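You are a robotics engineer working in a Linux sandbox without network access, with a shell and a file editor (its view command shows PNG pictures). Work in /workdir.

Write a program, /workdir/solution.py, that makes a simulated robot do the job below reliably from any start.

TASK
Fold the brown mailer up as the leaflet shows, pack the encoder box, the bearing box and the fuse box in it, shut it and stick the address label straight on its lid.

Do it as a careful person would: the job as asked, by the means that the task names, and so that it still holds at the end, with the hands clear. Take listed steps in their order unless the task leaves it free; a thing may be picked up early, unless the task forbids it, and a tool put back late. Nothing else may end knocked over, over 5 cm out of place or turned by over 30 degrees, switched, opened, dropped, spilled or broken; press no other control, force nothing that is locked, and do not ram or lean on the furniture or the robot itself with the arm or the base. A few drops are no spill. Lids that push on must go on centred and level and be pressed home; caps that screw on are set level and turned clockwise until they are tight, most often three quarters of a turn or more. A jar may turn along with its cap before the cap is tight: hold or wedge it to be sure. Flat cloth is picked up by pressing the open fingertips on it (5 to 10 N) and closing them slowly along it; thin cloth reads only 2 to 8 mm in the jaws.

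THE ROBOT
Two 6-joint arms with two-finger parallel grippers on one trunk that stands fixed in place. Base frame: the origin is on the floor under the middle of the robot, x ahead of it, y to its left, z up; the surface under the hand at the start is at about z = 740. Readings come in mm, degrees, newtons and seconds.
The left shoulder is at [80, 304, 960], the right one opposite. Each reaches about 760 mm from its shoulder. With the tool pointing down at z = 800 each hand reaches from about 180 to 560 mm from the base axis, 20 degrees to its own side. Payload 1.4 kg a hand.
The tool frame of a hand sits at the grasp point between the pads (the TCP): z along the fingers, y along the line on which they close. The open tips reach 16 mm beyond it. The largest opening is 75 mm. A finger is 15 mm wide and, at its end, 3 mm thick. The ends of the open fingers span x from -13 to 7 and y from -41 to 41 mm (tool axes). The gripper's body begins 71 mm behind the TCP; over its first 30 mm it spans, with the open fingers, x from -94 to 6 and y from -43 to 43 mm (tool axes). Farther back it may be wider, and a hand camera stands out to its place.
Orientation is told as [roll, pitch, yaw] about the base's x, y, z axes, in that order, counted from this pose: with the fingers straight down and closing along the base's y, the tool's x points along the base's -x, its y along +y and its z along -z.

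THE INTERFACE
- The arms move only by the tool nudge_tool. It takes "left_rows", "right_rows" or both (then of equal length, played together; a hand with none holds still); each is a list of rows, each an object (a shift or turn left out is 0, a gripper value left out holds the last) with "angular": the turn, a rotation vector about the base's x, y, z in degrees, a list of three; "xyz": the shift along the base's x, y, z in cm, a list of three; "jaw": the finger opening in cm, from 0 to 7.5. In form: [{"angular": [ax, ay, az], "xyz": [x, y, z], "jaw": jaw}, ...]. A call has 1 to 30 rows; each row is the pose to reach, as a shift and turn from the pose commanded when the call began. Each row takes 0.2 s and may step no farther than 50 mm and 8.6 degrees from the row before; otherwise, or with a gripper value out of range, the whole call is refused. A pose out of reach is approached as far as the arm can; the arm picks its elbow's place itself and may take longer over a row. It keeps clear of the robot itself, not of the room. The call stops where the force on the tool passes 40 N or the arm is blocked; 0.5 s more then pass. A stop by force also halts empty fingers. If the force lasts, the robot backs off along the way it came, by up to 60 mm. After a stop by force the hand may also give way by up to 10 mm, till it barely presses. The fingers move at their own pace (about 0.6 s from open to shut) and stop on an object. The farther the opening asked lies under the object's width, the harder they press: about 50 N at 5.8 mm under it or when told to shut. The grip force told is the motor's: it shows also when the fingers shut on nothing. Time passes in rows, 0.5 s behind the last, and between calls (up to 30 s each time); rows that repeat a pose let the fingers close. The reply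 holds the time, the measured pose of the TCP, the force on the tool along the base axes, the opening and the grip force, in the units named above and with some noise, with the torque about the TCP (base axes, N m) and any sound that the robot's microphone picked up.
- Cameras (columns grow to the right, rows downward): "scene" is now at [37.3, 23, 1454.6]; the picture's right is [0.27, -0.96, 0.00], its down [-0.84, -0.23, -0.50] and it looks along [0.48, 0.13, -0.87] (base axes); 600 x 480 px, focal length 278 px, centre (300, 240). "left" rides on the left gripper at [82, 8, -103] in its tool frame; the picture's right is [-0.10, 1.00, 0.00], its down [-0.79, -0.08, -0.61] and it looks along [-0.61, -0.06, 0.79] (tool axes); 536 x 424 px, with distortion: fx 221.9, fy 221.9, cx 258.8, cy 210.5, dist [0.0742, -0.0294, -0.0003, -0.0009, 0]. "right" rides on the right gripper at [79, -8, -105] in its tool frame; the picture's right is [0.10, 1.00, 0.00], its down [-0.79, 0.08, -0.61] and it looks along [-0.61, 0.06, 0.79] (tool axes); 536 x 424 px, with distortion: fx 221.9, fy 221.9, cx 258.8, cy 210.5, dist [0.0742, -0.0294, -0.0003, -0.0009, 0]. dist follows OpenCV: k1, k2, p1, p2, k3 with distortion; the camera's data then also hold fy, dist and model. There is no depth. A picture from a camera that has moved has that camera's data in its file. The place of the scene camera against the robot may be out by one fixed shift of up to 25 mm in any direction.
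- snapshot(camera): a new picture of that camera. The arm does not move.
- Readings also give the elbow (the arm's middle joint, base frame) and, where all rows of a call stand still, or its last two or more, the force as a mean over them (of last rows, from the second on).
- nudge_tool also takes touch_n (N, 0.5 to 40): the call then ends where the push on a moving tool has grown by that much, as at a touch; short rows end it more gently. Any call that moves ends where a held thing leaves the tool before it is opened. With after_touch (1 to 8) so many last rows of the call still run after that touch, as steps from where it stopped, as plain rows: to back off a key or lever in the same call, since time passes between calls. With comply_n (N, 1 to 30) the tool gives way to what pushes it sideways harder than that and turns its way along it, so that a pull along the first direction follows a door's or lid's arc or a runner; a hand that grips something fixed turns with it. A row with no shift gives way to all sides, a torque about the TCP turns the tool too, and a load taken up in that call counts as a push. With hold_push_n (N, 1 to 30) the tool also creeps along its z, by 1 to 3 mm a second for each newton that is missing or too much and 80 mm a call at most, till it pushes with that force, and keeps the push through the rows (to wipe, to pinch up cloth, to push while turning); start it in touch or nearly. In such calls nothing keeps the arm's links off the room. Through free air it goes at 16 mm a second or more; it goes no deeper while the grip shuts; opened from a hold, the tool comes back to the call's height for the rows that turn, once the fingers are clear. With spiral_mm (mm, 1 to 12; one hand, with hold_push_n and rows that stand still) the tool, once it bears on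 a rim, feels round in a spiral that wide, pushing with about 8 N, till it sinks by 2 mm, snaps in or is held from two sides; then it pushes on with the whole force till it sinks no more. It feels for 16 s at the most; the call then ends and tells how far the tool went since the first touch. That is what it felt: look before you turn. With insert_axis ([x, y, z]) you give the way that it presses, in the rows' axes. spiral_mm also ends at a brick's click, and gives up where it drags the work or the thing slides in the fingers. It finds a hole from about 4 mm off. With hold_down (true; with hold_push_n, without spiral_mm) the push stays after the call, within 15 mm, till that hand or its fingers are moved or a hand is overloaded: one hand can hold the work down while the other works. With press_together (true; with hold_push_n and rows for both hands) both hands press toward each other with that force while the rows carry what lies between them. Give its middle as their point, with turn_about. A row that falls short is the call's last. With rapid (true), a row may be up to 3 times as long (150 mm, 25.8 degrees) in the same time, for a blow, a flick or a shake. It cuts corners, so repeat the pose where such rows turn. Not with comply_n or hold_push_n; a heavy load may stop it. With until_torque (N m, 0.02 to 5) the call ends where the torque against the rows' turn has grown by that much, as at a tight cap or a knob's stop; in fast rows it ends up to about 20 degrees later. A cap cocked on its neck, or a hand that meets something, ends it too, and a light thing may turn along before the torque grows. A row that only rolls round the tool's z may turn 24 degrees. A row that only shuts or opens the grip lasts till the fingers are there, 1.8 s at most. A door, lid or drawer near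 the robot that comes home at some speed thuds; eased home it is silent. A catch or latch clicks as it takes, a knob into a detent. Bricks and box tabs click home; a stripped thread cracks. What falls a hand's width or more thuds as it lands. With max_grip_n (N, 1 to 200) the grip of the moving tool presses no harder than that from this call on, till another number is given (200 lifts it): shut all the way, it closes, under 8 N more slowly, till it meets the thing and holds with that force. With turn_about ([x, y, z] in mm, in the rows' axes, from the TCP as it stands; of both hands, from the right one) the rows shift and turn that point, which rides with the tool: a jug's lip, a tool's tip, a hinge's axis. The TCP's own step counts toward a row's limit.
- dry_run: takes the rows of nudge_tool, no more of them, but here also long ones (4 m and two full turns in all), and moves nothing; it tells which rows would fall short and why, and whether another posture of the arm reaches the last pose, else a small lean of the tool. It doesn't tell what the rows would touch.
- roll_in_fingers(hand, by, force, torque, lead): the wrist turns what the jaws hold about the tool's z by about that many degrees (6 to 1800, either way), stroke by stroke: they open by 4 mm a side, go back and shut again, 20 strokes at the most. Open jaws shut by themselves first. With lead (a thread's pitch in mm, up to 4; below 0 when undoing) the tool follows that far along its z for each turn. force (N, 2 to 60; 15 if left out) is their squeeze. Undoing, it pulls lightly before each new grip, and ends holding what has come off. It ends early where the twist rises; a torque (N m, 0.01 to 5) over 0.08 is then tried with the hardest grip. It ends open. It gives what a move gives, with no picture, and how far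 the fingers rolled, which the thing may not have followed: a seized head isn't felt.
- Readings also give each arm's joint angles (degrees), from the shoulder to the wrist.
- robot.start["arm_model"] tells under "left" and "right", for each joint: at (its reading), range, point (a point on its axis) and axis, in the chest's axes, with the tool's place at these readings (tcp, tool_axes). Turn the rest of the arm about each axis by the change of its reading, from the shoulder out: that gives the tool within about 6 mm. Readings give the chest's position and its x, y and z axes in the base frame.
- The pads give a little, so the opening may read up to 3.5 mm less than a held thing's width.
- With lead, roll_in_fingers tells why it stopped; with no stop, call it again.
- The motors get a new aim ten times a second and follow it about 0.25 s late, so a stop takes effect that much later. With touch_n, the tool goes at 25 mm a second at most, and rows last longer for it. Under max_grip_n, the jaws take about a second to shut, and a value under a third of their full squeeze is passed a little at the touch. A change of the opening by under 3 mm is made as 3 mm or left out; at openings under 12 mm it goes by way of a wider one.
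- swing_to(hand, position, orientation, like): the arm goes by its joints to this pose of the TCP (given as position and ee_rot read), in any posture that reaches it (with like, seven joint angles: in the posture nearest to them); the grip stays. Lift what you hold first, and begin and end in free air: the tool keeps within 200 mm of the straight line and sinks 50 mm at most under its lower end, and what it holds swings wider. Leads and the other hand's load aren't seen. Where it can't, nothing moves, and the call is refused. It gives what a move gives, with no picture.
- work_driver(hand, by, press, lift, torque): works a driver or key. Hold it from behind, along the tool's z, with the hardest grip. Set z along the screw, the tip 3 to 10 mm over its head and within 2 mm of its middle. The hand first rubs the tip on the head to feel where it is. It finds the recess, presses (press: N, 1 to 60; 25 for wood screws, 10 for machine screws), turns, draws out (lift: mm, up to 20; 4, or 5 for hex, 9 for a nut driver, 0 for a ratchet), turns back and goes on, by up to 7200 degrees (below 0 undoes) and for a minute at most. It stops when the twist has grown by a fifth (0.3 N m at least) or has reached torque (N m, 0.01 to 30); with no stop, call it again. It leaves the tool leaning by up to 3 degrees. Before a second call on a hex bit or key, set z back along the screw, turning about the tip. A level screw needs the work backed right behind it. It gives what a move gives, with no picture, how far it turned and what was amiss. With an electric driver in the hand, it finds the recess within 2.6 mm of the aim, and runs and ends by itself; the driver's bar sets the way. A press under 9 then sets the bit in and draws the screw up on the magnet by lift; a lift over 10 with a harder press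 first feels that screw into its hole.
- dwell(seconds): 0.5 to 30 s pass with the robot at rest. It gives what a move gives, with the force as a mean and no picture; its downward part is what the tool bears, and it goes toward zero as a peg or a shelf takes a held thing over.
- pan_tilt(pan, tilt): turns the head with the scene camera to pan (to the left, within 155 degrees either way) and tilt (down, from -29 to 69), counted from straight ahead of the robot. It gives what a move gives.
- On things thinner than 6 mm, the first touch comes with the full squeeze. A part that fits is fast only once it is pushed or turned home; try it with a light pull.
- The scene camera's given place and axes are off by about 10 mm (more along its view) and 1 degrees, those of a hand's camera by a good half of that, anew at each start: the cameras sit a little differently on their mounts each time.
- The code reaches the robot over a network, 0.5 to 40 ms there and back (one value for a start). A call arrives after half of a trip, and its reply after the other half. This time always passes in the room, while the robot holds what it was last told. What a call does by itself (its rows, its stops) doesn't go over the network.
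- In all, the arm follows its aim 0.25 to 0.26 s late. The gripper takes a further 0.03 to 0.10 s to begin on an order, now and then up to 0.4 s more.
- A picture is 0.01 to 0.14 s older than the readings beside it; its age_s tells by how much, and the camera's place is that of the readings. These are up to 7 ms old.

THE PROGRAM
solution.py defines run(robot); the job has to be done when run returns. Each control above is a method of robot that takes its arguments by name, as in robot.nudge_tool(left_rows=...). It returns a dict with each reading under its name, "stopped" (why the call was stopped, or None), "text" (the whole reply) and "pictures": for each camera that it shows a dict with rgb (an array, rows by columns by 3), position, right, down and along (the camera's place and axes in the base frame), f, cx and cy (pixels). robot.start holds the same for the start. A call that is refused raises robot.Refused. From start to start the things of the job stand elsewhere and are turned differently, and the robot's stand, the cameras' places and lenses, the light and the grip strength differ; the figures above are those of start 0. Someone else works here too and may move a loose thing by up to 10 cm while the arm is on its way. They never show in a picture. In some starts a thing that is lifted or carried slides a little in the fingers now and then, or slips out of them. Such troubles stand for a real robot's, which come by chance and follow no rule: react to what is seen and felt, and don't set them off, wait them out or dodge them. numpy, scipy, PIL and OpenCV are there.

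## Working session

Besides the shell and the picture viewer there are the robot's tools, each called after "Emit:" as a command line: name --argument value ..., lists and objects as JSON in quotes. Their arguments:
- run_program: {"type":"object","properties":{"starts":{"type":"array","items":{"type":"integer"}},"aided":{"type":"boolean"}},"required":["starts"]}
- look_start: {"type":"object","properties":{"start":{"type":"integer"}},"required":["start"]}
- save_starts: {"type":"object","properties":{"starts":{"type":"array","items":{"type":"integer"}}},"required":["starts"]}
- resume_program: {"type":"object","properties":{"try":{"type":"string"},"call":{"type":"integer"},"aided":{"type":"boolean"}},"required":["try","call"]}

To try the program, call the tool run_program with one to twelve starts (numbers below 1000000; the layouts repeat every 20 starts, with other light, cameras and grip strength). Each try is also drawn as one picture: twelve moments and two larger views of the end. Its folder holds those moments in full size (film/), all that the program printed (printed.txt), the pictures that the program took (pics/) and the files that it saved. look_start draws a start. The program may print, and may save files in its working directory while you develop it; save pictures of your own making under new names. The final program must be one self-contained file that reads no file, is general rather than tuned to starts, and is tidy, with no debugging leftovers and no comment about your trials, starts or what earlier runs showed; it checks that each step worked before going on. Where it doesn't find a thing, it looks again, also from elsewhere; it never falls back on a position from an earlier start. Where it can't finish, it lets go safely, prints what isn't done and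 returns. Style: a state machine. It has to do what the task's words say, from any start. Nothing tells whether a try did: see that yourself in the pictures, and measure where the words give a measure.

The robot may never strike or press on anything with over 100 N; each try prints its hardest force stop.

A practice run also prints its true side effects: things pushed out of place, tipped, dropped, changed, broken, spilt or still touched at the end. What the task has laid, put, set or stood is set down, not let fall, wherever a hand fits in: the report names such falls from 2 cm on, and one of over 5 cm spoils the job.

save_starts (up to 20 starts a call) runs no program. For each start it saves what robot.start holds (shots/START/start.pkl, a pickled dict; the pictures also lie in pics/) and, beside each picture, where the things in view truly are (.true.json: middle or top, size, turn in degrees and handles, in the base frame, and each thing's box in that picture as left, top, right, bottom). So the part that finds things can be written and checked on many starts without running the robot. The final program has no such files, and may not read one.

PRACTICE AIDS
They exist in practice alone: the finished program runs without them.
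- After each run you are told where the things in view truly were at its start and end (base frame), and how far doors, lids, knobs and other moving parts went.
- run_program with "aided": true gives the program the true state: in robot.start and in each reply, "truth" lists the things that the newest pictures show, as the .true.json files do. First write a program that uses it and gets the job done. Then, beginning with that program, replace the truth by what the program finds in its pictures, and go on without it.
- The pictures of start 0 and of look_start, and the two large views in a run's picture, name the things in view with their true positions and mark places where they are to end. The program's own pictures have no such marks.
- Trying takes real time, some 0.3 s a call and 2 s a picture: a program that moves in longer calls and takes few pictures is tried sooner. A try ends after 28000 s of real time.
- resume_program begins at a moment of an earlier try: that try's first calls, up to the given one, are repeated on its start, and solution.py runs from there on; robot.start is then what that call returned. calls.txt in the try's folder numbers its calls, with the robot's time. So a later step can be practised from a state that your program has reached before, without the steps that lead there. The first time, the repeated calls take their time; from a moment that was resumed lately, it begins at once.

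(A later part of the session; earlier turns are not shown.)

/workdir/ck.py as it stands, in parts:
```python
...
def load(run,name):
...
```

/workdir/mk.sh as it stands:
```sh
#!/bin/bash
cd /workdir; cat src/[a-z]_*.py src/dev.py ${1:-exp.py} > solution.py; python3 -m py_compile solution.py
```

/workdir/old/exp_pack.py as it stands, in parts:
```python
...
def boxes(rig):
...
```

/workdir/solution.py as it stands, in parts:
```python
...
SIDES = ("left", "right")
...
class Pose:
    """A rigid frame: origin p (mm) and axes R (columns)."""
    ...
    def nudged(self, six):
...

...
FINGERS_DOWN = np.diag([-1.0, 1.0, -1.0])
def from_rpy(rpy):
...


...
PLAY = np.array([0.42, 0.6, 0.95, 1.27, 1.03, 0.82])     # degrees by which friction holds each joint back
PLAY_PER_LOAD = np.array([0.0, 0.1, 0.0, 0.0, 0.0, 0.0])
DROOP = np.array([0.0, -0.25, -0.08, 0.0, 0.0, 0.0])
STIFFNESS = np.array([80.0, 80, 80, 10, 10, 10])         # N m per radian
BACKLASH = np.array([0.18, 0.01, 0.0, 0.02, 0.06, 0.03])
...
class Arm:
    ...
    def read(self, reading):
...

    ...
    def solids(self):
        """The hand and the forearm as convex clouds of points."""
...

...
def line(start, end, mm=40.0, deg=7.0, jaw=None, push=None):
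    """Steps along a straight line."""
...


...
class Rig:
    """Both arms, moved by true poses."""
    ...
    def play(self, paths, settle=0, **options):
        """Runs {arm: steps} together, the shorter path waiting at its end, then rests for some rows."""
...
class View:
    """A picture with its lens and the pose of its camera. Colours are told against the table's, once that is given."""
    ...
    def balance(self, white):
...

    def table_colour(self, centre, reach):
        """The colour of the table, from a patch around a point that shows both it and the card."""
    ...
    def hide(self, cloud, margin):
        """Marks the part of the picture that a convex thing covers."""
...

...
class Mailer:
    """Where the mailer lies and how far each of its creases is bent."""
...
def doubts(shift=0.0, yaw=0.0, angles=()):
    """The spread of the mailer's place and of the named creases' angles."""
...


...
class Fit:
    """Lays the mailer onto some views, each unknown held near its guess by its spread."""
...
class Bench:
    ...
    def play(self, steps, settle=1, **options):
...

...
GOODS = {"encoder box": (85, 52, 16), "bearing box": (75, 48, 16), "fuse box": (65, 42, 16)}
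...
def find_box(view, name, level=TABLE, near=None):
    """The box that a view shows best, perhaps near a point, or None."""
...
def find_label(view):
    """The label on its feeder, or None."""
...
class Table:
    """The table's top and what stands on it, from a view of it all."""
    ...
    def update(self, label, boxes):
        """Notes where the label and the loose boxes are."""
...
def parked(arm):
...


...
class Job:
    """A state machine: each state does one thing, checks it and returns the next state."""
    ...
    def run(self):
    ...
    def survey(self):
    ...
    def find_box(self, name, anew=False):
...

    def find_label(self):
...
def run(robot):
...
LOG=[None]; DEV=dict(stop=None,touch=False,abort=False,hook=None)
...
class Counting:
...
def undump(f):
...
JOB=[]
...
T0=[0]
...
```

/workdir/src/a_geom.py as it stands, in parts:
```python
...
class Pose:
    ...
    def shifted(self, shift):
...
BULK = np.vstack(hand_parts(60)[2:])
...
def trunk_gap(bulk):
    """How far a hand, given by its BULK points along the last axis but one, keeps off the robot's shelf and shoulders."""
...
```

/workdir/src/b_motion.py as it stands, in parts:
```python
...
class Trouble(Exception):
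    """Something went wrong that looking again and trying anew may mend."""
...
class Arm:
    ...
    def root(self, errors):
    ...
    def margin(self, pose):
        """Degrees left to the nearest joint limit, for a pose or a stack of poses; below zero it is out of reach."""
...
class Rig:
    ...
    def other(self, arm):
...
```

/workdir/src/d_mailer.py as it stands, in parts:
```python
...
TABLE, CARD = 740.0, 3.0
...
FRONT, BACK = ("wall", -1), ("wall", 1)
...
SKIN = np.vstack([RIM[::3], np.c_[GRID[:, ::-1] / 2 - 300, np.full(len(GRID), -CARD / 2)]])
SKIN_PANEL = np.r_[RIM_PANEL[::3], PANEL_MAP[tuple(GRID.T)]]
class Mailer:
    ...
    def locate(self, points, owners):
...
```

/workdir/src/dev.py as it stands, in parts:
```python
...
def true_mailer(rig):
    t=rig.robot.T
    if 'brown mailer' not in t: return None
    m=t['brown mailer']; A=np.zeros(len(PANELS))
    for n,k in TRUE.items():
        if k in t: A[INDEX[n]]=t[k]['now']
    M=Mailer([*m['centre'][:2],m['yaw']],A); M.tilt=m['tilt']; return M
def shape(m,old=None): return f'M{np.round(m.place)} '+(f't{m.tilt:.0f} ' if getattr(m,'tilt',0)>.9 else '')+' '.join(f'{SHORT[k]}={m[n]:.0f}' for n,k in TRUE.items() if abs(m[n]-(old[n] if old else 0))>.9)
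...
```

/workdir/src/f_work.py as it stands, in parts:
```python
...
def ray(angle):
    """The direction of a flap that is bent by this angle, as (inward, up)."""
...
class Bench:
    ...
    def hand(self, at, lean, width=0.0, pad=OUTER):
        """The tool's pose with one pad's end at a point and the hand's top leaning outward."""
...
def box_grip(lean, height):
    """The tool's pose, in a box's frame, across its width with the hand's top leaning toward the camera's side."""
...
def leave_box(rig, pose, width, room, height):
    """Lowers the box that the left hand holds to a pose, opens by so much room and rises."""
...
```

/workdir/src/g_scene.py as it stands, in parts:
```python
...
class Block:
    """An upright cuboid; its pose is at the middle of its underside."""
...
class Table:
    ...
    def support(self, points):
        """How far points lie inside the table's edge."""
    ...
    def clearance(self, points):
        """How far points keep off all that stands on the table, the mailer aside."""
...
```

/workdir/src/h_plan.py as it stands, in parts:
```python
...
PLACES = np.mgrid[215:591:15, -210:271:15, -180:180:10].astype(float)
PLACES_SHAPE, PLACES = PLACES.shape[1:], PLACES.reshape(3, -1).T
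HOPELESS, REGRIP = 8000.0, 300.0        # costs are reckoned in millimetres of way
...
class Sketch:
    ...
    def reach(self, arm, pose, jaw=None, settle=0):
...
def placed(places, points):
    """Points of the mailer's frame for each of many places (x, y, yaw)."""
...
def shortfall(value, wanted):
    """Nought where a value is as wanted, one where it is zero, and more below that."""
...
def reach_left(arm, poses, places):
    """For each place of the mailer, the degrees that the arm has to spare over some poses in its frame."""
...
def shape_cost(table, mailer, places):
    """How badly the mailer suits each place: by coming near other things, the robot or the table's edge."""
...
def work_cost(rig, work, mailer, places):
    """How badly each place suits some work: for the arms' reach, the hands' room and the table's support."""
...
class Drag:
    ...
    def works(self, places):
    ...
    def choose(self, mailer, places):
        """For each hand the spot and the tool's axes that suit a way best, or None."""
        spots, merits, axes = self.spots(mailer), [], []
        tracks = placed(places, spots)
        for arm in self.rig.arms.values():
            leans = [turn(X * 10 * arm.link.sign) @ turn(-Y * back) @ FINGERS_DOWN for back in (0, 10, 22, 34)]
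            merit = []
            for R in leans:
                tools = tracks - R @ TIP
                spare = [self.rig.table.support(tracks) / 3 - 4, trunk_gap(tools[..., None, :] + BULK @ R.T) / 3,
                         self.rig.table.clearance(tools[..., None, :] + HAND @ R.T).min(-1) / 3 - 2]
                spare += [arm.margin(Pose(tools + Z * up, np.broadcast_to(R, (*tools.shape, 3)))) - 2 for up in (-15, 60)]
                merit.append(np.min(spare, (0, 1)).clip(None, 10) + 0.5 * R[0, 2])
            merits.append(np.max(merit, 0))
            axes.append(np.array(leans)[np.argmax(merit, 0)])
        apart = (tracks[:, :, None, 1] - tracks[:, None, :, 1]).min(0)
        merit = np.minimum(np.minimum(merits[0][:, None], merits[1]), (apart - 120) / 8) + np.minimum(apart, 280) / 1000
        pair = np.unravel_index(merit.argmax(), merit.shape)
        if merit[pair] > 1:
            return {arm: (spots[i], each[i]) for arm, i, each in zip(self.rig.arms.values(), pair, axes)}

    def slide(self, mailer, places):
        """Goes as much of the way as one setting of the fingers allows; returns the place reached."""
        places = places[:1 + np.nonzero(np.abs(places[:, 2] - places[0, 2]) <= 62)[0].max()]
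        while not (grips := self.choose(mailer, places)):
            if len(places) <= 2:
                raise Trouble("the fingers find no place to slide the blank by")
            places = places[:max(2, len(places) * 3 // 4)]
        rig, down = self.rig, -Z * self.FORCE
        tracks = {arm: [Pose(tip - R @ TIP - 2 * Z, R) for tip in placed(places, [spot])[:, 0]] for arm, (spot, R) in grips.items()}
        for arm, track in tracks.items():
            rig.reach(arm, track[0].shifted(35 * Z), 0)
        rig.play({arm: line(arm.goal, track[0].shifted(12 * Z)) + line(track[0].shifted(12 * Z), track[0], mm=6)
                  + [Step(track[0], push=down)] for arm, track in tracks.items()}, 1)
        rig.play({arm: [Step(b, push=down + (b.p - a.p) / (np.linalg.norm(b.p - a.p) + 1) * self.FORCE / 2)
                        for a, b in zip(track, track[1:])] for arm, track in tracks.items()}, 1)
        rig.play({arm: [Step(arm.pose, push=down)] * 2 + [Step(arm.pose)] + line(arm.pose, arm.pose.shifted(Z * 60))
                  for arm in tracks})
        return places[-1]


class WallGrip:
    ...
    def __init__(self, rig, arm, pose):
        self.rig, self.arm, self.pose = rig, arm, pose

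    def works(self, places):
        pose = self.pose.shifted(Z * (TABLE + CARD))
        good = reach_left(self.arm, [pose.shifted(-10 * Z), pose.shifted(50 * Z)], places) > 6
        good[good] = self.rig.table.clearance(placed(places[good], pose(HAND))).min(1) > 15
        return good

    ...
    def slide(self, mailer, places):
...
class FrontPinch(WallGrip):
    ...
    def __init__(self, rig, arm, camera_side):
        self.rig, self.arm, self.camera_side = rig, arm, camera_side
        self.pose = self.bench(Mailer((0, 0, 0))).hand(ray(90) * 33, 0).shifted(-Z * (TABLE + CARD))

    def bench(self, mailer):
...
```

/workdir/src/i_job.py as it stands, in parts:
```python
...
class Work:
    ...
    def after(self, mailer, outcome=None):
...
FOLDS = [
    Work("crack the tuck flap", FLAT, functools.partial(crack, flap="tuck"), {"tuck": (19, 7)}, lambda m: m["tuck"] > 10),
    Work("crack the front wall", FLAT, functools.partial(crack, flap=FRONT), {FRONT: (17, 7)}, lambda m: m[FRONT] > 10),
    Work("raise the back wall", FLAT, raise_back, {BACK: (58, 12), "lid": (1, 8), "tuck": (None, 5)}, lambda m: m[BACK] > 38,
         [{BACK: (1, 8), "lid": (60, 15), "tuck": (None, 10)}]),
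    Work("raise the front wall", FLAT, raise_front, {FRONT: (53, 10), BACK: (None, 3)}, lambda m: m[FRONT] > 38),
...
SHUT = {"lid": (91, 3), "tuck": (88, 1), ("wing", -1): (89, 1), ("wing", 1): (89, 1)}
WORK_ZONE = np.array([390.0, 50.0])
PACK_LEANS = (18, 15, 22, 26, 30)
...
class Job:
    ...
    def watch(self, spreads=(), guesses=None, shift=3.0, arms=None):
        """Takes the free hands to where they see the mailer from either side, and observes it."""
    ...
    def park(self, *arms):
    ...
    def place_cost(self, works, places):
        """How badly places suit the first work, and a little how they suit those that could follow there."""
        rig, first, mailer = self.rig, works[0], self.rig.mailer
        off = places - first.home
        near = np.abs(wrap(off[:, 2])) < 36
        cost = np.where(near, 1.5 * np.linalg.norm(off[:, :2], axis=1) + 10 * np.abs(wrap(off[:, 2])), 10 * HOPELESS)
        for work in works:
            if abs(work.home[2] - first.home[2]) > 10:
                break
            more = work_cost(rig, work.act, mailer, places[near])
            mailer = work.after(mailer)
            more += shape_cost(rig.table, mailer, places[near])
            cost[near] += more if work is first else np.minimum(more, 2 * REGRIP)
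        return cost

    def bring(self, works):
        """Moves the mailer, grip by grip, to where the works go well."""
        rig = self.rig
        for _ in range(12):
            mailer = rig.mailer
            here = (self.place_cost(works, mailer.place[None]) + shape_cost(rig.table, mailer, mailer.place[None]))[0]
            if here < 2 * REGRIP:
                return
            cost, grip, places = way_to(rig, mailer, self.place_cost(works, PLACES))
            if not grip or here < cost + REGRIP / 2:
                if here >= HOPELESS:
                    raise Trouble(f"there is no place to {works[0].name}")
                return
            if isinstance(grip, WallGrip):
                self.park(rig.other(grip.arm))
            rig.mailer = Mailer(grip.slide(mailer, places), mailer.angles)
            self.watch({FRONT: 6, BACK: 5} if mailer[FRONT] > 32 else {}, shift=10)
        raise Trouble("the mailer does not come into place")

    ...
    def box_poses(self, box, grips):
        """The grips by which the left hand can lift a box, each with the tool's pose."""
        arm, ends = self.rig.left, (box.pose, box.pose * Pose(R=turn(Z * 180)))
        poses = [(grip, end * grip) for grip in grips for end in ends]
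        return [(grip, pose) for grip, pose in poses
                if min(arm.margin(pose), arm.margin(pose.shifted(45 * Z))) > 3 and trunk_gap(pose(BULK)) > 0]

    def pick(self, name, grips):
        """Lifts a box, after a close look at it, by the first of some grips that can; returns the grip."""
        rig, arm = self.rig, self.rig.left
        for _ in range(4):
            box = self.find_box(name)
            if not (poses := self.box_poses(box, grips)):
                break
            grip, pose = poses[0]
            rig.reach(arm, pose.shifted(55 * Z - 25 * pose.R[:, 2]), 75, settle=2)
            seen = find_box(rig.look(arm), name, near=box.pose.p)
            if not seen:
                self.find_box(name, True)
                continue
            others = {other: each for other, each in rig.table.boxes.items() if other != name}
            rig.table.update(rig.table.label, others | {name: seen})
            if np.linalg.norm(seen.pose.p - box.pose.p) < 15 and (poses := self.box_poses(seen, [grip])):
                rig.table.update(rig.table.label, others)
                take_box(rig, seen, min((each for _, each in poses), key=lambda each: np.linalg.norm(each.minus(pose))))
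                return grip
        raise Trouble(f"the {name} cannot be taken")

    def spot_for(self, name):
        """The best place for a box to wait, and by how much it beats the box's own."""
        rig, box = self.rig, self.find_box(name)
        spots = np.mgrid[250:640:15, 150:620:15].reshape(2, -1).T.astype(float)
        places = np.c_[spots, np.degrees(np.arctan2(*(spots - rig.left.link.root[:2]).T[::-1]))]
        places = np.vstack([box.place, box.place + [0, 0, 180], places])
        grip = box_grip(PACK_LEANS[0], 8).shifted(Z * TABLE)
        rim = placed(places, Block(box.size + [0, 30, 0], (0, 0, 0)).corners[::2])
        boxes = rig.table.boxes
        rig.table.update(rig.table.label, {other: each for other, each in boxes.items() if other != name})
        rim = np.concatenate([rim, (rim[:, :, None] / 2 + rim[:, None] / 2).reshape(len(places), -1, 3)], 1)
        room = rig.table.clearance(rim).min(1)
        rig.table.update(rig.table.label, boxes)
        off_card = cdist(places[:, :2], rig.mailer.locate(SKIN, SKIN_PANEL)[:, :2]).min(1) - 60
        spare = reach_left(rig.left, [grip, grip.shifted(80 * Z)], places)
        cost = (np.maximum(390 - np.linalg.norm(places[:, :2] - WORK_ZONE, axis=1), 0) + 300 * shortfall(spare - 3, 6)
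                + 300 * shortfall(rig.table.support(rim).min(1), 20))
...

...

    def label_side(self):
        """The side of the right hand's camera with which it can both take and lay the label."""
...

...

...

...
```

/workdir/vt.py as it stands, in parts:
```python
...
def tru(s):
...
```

```bash
cd /workdir; cat > fake.py <<'E'
import solution as S, sys, pickle, io
from vt import *
class Fake:
    class Refused(Exception): pass
    def __init__(s,start):
        s.start=dict(pickle.load(open(f'shots/{start}/start.pkl','rb'))); s.o={k:v for k,v in s.start.items() if k not in('pictures','truth')}; s.o['text']=''; s.o['stopped']=None
        s.P={a:Pose(s.o[a+'_position'],from_rpy(s.o[a+'_ee_rot'])) for a in SIDES}
    def nudge_tool(s,**k):
        for a in SIDES:
            if a+'_rows' in k:
                rows=k[a+'_rows']; r=rows[-1]; s.P[a]=s.P[a].nudged(np.r_[np.array(r['xyz'])*10,r['angular']]); n=len(rows)
                s.o[a+'_position']=s.P[a].p; s.o[a+'_ee_rot']=Rotation.from_matrix(s.P[a].R@FINGERS_DOWN.T).as_euler('xyz',degrees=True)
                for r in rows:
                    if 'jaw' in r: s.o[a+'_grip_width']=r['jaw']*10
        s.o['clock']+=.2*n+.5; return dict(s.o)
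    def dwell(s,seconds): s.o['clock']+=seconds; return dict(s.o)
S.PLAY[:]=1e-3; S.BACKLASH[:]=0; S.PLAY_PER_LOAD[:]=0; S.DROOP[:]=0; S.STIFFNESS[:]*=1
S.Rig.expect=lambda *a:None
def obs(job,guesses,arms,spreads=(),shift=3): job.rig.mailer=guesses[0]
S.Job.observe=obs; S.Job.sight_blank=lambda j:None; S.Job.lies_inside=lambda *a:True; S.Rig.look=lambda r,a:None
S.find_box=lambda v,n,level=0,near=None:S.JOB[0].rig.table.boxes[n]; S.Job.find_label=lambda j:j.rig.table.label; S.find_label=lambda v:S.JOB[0].rig.table.label
S.checkpoint=lambda *a:None; S.DEV.update(stop=None,abort=True)
for s in map(int,sys.argv[1:]):
    p,t=undump(glob.glob(f'runs/*_start{s}/survey.pkl')[0]); v=View(p); t={**tru(s),**t}
    v.balance(v.table_colour([440,0,740],(130,450))); o=t['brown mailer']; TB=Mailer([*o['centre'][:2],o['yaw']])
    v.doubt=np.array([15.]*3+[1.]*3); v=Fit([v],TB,doubts()).views[0]
    S.LOG[0]=open(f'v/fake{s}.txt','w'); r=Counting(Fake(s)); r.T={}; job=Job(r); S.JOB[:]=[job]; rig=job.rig; t0=time.time(); S.T0[0]=t0
    rig.play({a:line(a.goal,parked(a),jaw=75) for a in rig.arms.values()})
    for solid in rig.left.solids()+rig.right.solids(): v.hide(solid,10)
    rig.mailer=TB; rig.head=v.pose; rig.table=Table(v,TB,find_label(v),{n:find_box(v,n) for n in GOODS}); job.state='clear'
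    try: job.run()
    except SystemExit: pass
    L=open(f'v/fake{s}.txt').read()
    print(s,job.state,job.fold_number,f't={r.clock:.0f} cpu={time.time()-t0:.0f} calls={r.n}','ways',L.count('WAY'),'LOW',L.count('LOW'),'ROUTE',L.count('ROUTE'),flush=True)
E
timeout 500 python3 fake.py 4; grep -v '^ \[' v/fake4.txt | cut -c1-200; grep LOW v/fake4.txt
```

```text
The mailer is folded, packed, shut and labelled.
4 done 13 t=834 cpu=26 calls=395 ways 9 LOW 0 ROUTE 0
== clear  call 1 t=2 real=1 None
== centre  call 10 t=17 real=1 None
   WAY cost 646 best goal 31@[380.  75.   0.] ('Drag', 'left', array([0., 0., 0.])) [380.  75.   0.]
   WAY cost 431 best goal 31@[380.  75.   0.] ('Drag', 'left', array([0., 0., 0.])) [380.  75.   0.]
== fold0 crack the tuck flap call 24 t=52 real=4 None
== fold1 crack the front wall call 36 t=79 real=5 None
== fold2 raise the back wall call 48 t=105 real=5 None
== fold3 raise the front wall call 59 t=132 real=6 None
== fold4 turn the left ears in call 70 t=156 real=6 None
   WAY cost 565 best goal 32@[395.  75. -90.] ('FrontPinch', 'left', array([-29. , -46.5,  47.5])) [380.  75. -90.]
== fold5 roll the left side in call 102 t=231 real=8 None
== fold6 turn the right ears in call 130 t=284 real=9 None
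   WAY cost 1090 best goal 38@[380.  90.  90.] ('WallGrip', 'left', array([-87.7,   1. ,  61. ])) [ 380.   75. -240.]
   WAY cost 415 best goal 38@[380.  90.  90.] ('WallGrip', 'left', array([-87.7,  -1. ,  61. ])) [ 380.   75. -270.]
== fold7 roll the right side in call 171 t=380 real=13 None
== fold8 set the walls upright call 201 t=436 real=14 None
   WAY cost 540 best goal 11@[380.  60.   0.] ('WallGrip', 'left', array([87.7, -1. , 61. ])) [ 380.   60. -360.]
== fold9 fold the right wing call 224 t=487 real=16 None
   WAY cost 604 best goal 100@[380.  75. -80.] ('WallGrip', 'left', array([-34. , -46.5,  65.5])) [ 380.   75. -440.]
== fold10 fold the left wing call 245 t=538 real=18 None
== fold11 open the lid call 258 t=571 real=19 None
   WAY cost 394 best goal 11@[380.  45. -50.] ('WallGrip', 'right', array([ 34. , -46.5,  65.5])) [ 380.   45. -410.]
== fold12 bend the tuck flap call 278 t=610 real=21 None
== pack0  call 293 t=645 real=21 None
   WAY cost 364 best goal 42@[395.  30. -50.] ('WallGrip', 'right', array([ 34. , -46.5,  65.5])) [ 395.   30. -410.]
== pack1  call 314 t=686 real=23 None
== pack2  call 327 t=709 real=24 None
== shut  call 340 t=734 real=25 None
== label  call 362 t=769 real=25 None
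== smooth  call 380 t=800 real=25 None
```

```bash
cd /workdir; (timeout 550 python3 fake.py 0 1 2 3 5 > v/f1.txt 2>&1 & timeout 550 python3 fake.py 6 7 8 9 > v/f2.txt 2>&1; wait); cat v/f1.txt v/f2.txt | grep -v '^The m'; for s in 0 1 2 3 5 6 7 8 9; do echo "-- $s"; grep 'WAY\|LOW\|ROUTE\|TROUB' v/fake$s.txt | sed 's/array//; s/  */ /g' | awk '/WAY/{split($0,a," "); if (a[6]+0<400) next} {print}' | cut -c1-170; done
```

```text
0 done 13 t=838 cpu=26 calls=395 ways 9 LOW 2 ROUTE 1
TROUBLE clear the fuse box cannot be taken
1 clear 0 t=38 cpu=1 calls=19 ways 0 LOW 0 ROUTE 0
2 done 13 t=849 cpu=28 calls=404 ways 9 LOW 2 ROUTE 1
3 done 13 t=861 cpu=30 calls=413 ways 9 LOW 0 ROUTE 0
5 done 13 t=845 cpu=27 calls=405 ways 8 LOW 1 ROUTE 0
6 done 13 t=883 cpu=29 calls=420 ways 10 LOW 0 ROUTE 0
7 done 13 t=848 cpu=27 calls=404 ways 9 LOW 0 ROUTE 0
8 done 13 t=846 cpu=30 calls=404 ways 9 LOW 0 ROUTE 0
TROUBLE fold3 the fingers find no place to slide the blank by
9 fold 3 t=164 cpu=12 calls=75 ways 8 LOW 0 ROUTE 0
-- 0
 ROUTE left penalty [0] ends [ 20. -14.]
 [302] reach<pick: l[-120,362,76] e[14,19,-8] w75.0 LOW-7 
 [303] reach<take_box: l[-142,345,50] e[0,0,0] w72.0 LOW-7 
-- 1
!! TROUBLE clear the fuse box cannot be taken
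-- 2
 WAY cost 1113 best goal 435@[395. 45. 10.] ('Drag', 'left', ([0., 0., 0.])) [395. 45. 10.]
 WAY cost 890 best goal 435@[395. 45. 10.] ('Drag', 'left', ([0., 0., 0.])) [395. 45. 10.]
 ROUTE left penalty [0 0] ends [20. -6.]
 [81] reach<enter: l[-15,-90,84] e[14,-20,-5] w60.0 LOW-5 
 [82] enter: l[-30,-69,29] e[0,0,0] w60.0 LOW-1 
-- 3
-- 5
 [83] reach<enter: l[-26,-74,87] e[4,-5,-1] w60.0 LOW-1 
-- 6
-- 7
-- 8
-- 9
 WAY cost 1347 best goal 768@[320. 105. 0.] ('Drag', 'left', ([0., 0., 0.])) [335. 90. 0.]
 WAY cost 1185 best goal 768@[320. 105. 0.] ('Drag', 'left', ([0., 0., 0.])) [335. 90. 0.]
 WAY cost 803 best goal 768@[320. 105. 0.] None None
 WAY cost 803 best goal 768@[320. 105. 0.] None None
 WAY cost 793 best goal 741@[320. 105. 0.] None None
 WAY cost 1234 best goal 776@[320. 0. 0.] ('Drag', 'left', ([0., 0., 0.])) [320. 0. 0.]
 WAY cost 827 best goal 776@[320. 0. 0.] None None
!! TROUBLE fold3 the fingers find no place to slide the blank by
```

```bash
cd /workdir; cat > t16.py <<'E'
import sys; L=sys.argv[1:]; sys.argv=sys.argv[:1]
exec(open('fake.py').read().split('for s in map')[0])
for s in map(int,L):
    p,t=undump(glob.glob(f'runs/*_start{s}/survey.pkl')[0]); v=View(p); t={**tru(s),**t}
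    v.balance(v.table_colour([440,0,740],(130,450))); o=t['brown mailer']; TB=Mailer([*o['centre'][:2],o['yaw']])
    v.doubt=np.array([15.]*3+[1.]*3); v=Fit([v],TB,doubts()).views[0]
    r=Counting(Fake(s)); job=Job(r); rig=job.rig; rig.table=Table(v,TB,find_label(v),{n:find_box(v,n) for n in GOODS}); rig.table.update(rig.table.label,{})
    P=PLACES.reshape(*PLACES_SHAPE,3)[4:14,12:25:2,18]; m=TB
    print(P[:,0,0],P[0,:,1])
    out=[]
    for w in FOLDS[:4]:
        c=work_cost(rig,w.act,m,P.reshape(-1,3)); m=w.after(m); out.append(np.minimum(c,9999).reshape(P.shape[:2]).astype(int))
    out.append(shape_cost(rig.table,TB,P.reshape(-1,3)).reshape(P.shape[:2]).astype(int))
    for i in range(len(P)): print(int(P[i,0,0]),' | '.join(' '.join(f'{x:4d}' for x in o[i]) for o in out))
E
python3 t16.py 9 2
```

```text
[275. 290. 305. 320. 335. 350. 365. 380. 395. 410.] [-30.   0.  30.  60.  90. 120. 150.]
275 8000 8000 8000 8000 8000 8000 8000 | 8000 8000 8000 8000 8000 8000 8000 | 9999 9999 9999 9999 9999 9999 9999 | 9999 9999 9999 9999 9999 9999 9999 | 3840 3840 3840 3840 3840 3840 3840
290    0    0    0    0    0    0    0 | 8000 8000 8000 8000 8000 8000 8000 |  337    0    0    0    0    0  102 | 9999 9999 9999 9999 9999 9999 9999 | 1815 1815 1815 1815 1815 1815 1815
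305    0    0    0    0    0    0    0 | 1039   23    0    0    0    0    0 |  337    0    0    0    0    0  127 | 9999 9218 5211 3223  500    0    0 |  540  540  540  540  540  540  540
320    0    0    0    0    0    0    0 | 2003  232    0    0    0    0    0 |  508    0    0    0    0    0  177 | 9999 9999 5213 3297  286    0    0 |  492   50   14   14   14   14   14
335    0    0    0    0    0    0    0 | 8000  508    0    0    0    0    0 |  337    0    0    0    0    0  263 | 9999 9999 9022 2929   81    0    0 |  843  570  454  221   10   10   20
350    0    0    0    0    0    0    0 | 8000   32    0    0    0    0    0 |  337    0    0    0    0    0  405 | 9999 9999 7170 2389  232    0    0 | 2343 1760 1260 1083  510  510  510
365    0    0    0    0    0    0    0 | 8000 1166    0    0    0    0    0 |  337    0    0    0    0    0  630 | 9999 9999 6054 3297  508    0    0 | 4591 3448 3010 1760 1760 1760 1760
380    0    0    0    0    0    0    0 | 8000 8000    0    0    0    0    0 |  337    0    0    0    0   23  978 | 9999 9999 6051 2819   32    0    0 | 5314 5314 3448 3760 3760 3760 3760
395    0    0    0    0    0    0    0 | 8000 8000   54    0    0    0    0 |  657    0    0    0    0  130 8000 | 9999 9416 4020 2253  254    0    0 | 3448 3448 3448 3448 4591 4591 4944
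410    0    0    0    0    0    0    0 | 8000 8000 8000    0    0    0    0 |  337    0    0    0    0  378 8000 | 9999 9999 7584 3297  657    0    0 | 3917 4767 3448 2468 2343 2343 2870
[275. 290. 305. 320. 335. 350. 365. 380. 395. 410.] [-30.   0.  30.  60.  90. 120. 150.]
275 8000 8000 8000 8000 8000 8000 8000 | 8000 8000 8000 8000 8000 8000 8000 | 9999 9999 9999 9999 9999 9999 9999 | 9999 9999 9999 9999 9999 9999 9999 | 13215 13215 13215 13215 13215 13215 13215
290 9375 9375 9375 9375 9375 9375 9375 | 8000 8000 8000 8000 8000 8000 8000 | 9999 9999 9999 9999 9999 9999 9999 | 9999 9999 9999 9999 9999 9999 9999 | 8856 8856 8856 8856 8856 8856 8856
305 5414 5414 5414 5414 5414 5414 5414 | 9375 9375 9375 9375 9375 9375 9375 | 7949 7949 7949 7949 7949 7949 8077 | 9375 9375 9375 9375 9375 9375 9375 | 5581 5581 5581 5581 5581 5581 5581
320 2534 2534 2534 2534 2534 2534 2534 | 6378 5414 5414 5414 5414 5414 5414 | 3269 3269 3269 3269 3269 3269 3447 | 6149 6149 6149 6149 6149 6149 6149 | 3389 3389 3389 3389 3389 3389 3389
335  734  734  734  734  734  734  734 | 8000 2534 2534 2534 2534 2534 2534 |  749  749  749  749  749  749 1013 | 2549 2549 2549 2549 2549 2549 2549 | 2041 2041 2041 2041 2041 2041 2041
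350   15   15   15   15   15   15   15 | 8000  734  734  734  734  734  734 |   15   15   15   15   15   15  420 |  734  734  734  734  734  734  734 | 1041 1041 1041 1041 1041 1041 1041
365    0    0    0    0    0    0    0 | 8000 1157   15   15   15   15   15 |    0    0    0    0    0    0  630 |   15   15   15   15   15   15   15 |  375  375  375  375  375  375  375
380    0    0    0    0    0    0    0 | 8000 8000    0    0    0    0    0 |    0    0    0    0    0   23  978 |    0    0    0    0    0    0    0 |   41   41   41   41   41   41   41
395    0    0    0    0    0    0    0 | 8000 8000   54    0    0    0    0 |    0    0    0    0    0  130 8000 |    0    0    0    0    0    0    0 |    0    0    0    0    0    0    0
410    0    0    0    0    0    0    0 | 8000 8000 8000    0    0    0    0 |    0    0    0    0    0  378 8000 |    0    0    0    0    0    0    0 |    0    0    0    0    0    0    0
```

```bash
cd /workdir; python3 - <<'E'
s=open('src/h_plan.py').read()
s=s.replace('''        apart = (tracks[:, :, None, 1] - tracks[:, None, :, 1]).min(0)
        merit = np.minimum(np.minimum(merits[0][:, None], merits[1]), (apart - 120) / 8) + np.minimum(apart, 280) / 1000
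''','''        dx, dy = np.moveaxis(tracks[:, :, None, :2] - tracks[:, None, :, :2], -1, 0)
        apart = np.maximum(dy - 120, np.minimum(np.abs(dx) - 215, dy + 20)).min(0)
        merit = np.minimum(np.minimum(merits[0][:, None], merits[1]), apart / 8) + np.minimum(apart, 160) / 1000
''')
s=s.replace('''        good = reach_left(self.arm, [pose.shifted(-10 * Z), pose.shifted(50 * Z)], places) > 6
''','''        good = reach_left(self.arm, [pose.shifted(-10 * Z), self.entry.shifted(Z * (TABLE + CARD))], places) > 5
''').replace('''        self.rig, self.arm, self.pose = rig, arm, pose
''','''        self.rig, self.arm, self.pose, self.entry = rig, arm, pose, pose.shifted(50 * Z)
''').replace('''        self.pose = self.bench(Mailer((0, 0, 0))).hand(ray(90) * 33, 0).shifted(-Z * (TABLE + CARD))
''','''        bench, down = self.bench(Mailer((0, 0, 0))), -Z * (TABLE + CARD)
        self.pose, self.entry = bench.hand(ray(90) * 33, 0).shifted(down), bench.hand(ray(50) * 38, 10).shifted(down + 60 * Z)
''')
s=s.replace('''    def slide(self, mailer, places):
        """Goes as much of the way as one setting of the fingers allows; returns the place reached."""''','''    def slide(self, mailer, places):
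        """Goes as much of the way as one setting of the fingers allows; returns the place reached, or None."""''').replace('''                raise Trouble("the fingers find no place to slide the blank by")''','''                return None''')
open('src/h_plan.py','w').write(s)
s=open('src/i_job.py').read()
s=s.replace("WORK_ZONE = np.array([390.0, 50.0])","WORK_ZONE = np.array([380.0, 85.0])").replace("np.maximum(390 - np","np.maximum(410 - np").replace("np.minimum(more, 2 * REGRIP)","np.minimum(more, 4 * REGRIP)")
a=s.index("            if not grip or here <"); b=s.index("            self.watch({FRONT: 6")
s=s[:a]+'''            if isinstance(grip, WallGrip) and here > cost + REGRIP / 2:
                self.park(rig.other(grip.arm))
            place = grip.slide(mailer, places) if grip and here > cost + REGRIP / 2 else None
            if place is None:
                if here >= HOPELESS:
                    raise Trouble(f"there is no place to {works[0].name}")
                return
            rig.mailer = Mailer(place, mailer.angles)
'''+s[b:]
s=s.replace('''                if min(arm.margin(pose), arm.margin(pose.shifted(45 * Z))) > 3 and trunk_gap(pose(BULK)) > 0]''','''                if min(arm.margin(pose), arm.margin(pose.shifted(60 * Z))) > 3 and trunk_gap(pose(BULK)) > 0]''')
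s=s.replace("rig.reach(arm, pose.shifted(55 * Z - 25 * pose.R[:, 2]), 75, settle=2)","rig.reach(arm, pose.shifted(60 * Z), 75, settle=2)")
a=s.index("    def spot_for"); b=s.index("    def label_side")
s=s[:a]+'''    def spot_for(self, name, grip):
        """The best place for a box to wait that a grip reaches, and by how much it beats the box's own."""
        rig, box, table = self.rig, self.find_box(name), self.rig.table
        spots = np.mgrid[250:640:15, 150:620:15].reshape(2, -1).T.astype(float)
        radial = np.degrees(np.arctan2(*(spots - rig.left.link.root[:2]).T[::-1]))
        places = np.vstack([box.place, box.place + [0, 0, 180], np.c_[spots, radial]])
        rim = placed(places, np.mgrid[-1:1:3j, -1:1:3j, 0:1].reshape(3, -1).T * (box.size + [0, 30, 0]) / 2 + Z * TABLE)
        boxes = table.boxes
        table.update(table.label, {other: each for other, each in boxes.items() if other != name})
        room = table.clearance(rim).min(1)
        table.update(table.label, boxes)
        off_card = cdist(places[:, :2], rig.mailer.locate(SKIN, SKIN_PANEL)[:, :2]).min(1) - 60
        spare = lambda grip: reach_left(rig.left, [grip.shifted(Z * (TABLE + up)) for up in (0, 60)], places)
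        cost = (np.maximum(410 - np.linalg.norm(places[:, :2] - WORK_ZONE, axis=1), 0)
                + 300 * (shortfall(spare(box_grip(PACK_LEANS[0], 8)) - 3, 6) + shortfall(table.support(rim).min(1), 20)))
        cost[2:] += (40 + 300 * (shortfall(room, 20) + shortfall(off_card, 20)) + HOPELESS * (spare(grip) < 4))[2:]
        return places[2 + cost[2:].argmin()], cost[:2].min() - cost[2:].min()

    def put_aside(self, name):
        """Moves a box to a better place to wait, if there is one."""
        rig = self.rig
        grips = [box_grip(lean, 5) for lean in (10, 20, 0, -10, 30, -20, 38, -30, -38, 45)]
        if not (poses := self.box_poses(self.find_box(name), grips)):
            raise Trouble(f"the {name} is out of reach")
        place, gain = self.spot_for(name, poses[0][0])
        if gain > 0:
            spot = Block(GOODS[name], place)
            grip = self.pick(name, [grip for grip in grips if self.box_poses(spot, [grip])])
            pose = self.box_poses(spot, [grip])[0][1]
            rig.reach(rig.left, pose.shifted(45 * Z))
            leave_box(rig, pose.shifted(-3 * Z), spot.size[1], 16, 55)
            rig.table.update(rig.table.label, rig.table.boxes | {name: spot})

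'''+s[b:]
open('src/i_job.py','w').write(s)
E
./mk.sh; cat > fk.sh <<'E'
#!/bin/bash
cd /workdir; A=(); B=(); i=0; for s in "$@"; do if ((i++%2)); then B+=($s); else A+=($s); fi; done
(timeout 570 python3 fake.py ${A[@]} > v/f1.txt 2>&1 & timeout 570 python3 fake.py ${B[@]} > v/f2.txt 2>&1; wait); cat v/f1.txt v/f2.txt | grep -v '^The m'; for s in "$@"; do grep 'WAY\|LOW\|ROUTE\|TROUB' v/fake$s.txt | sed 's/array//; s/  */ /g' | awk -v s=$s '/WAY/{split($0,a," "); if (a[6]+0<400) next} {print s": "$0}' | cut -c1-150; done
E
chmod +x fk.sh; ./fk.sh 0 1 2 9
```

```text
0 done 13 t=852 cpu=29 calls=404 ways 9 LOW 0 ROUTE 0
2 done 13 t=888 cpu=32 calls=422 ways 10 LOW 1 ROUTE 0
TROUBLE fold1 there is no place to crack the front wall
1 fold 1 t=113 cpu=9 calls=54 ways 5 LOW 0 ROUTE 0
9 done 13 t=865 cpu=29 calls=413 ways 9 LOW 0 ROUTE 0
1: !! TROUBLE fold1 there is no place to crack the front wall
2:  [198] reach<watch: r[-110,102,252] e[0,0,0] w34.0 LOW-0 
9:  WAY cost 1098 best goal 544@[335. 90. 0.] ('Drag', 'left', ([0., 0., 0.])) [335. 90. 0.]
9:  WAY cost 936 best goal 544@[335. 90. 0.] ('Drag', 'left', ([0., 0., 0.])) [335. 90. 0.]
```

```bash
cd /workdir && ls && wc -l src/*.py && cat mk.sh && cat exp.py && cat fk.sh && df -h . | tail -1
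```

```text
__pycache__
cal1.pkl
cal1.py
cal2.py
cal3.pkl
cal3.py
cal4.py
cal5.py
cam.py
ck.py
exp.py
expbase.py
fake.py
fit0.py
fk.sh
kin.py
lay.py
lib0.py
mk.sh
old
p.sh
pics
runs
shots
solution.py
src
start0
t1.py
t10.py
t11.py
t12.py
t13.py
t14.py
t15.py
t16.py
t2.py
t3.py
t4.py
t5.py
t6.py
t7.py
t8.py
t9.py
v
vt.py
   207 src/a_geom.py
   301 src/b_motion.py
    95 src/c_camera.py
   182 src/d_mailer.py
   151 src/dev.py
   149 src/e_fit.py
   491 src/f_work.py
   174 src/g_scene.py
   311 src/h_plan.py
   462 src/i_job.py
  2523 total
#!/bin/bash
cd /workdir; cat src/[a-z]_*.py src/dev.py ${1:-exp.py} > solution.py; python3 -m py_compile solution.py
DEV.update(stop='fold4')
#!/bin/bash
cd /workdir; A=(); B=(); i=0; for s in "$@"; do if ((i++%2)); then B+=($s); else A+=($s); fi; done
(timeout 570 python3 fake.py ${A[@]} > v/f1.txt 2>&1 & timeout 570 python3 fake.py ${B[@]} > v/f2.txt 2>&1; wait); cat v/f1.txt v/f2.txt | grep -v '^The m'; for s in "$@"; do grep 'WAY\|LOW\|ROUTE\|TROUB' v/fake$s.txt | sed 's/array//; s/  */ /g' | awk -v s=$s '/WAY/{split($0,a," "); if (a[6]+0<400) next} {print s": "$0}' | cut -c1-150; done
/dev/vda        252G  2.5G   79G   4% /
```

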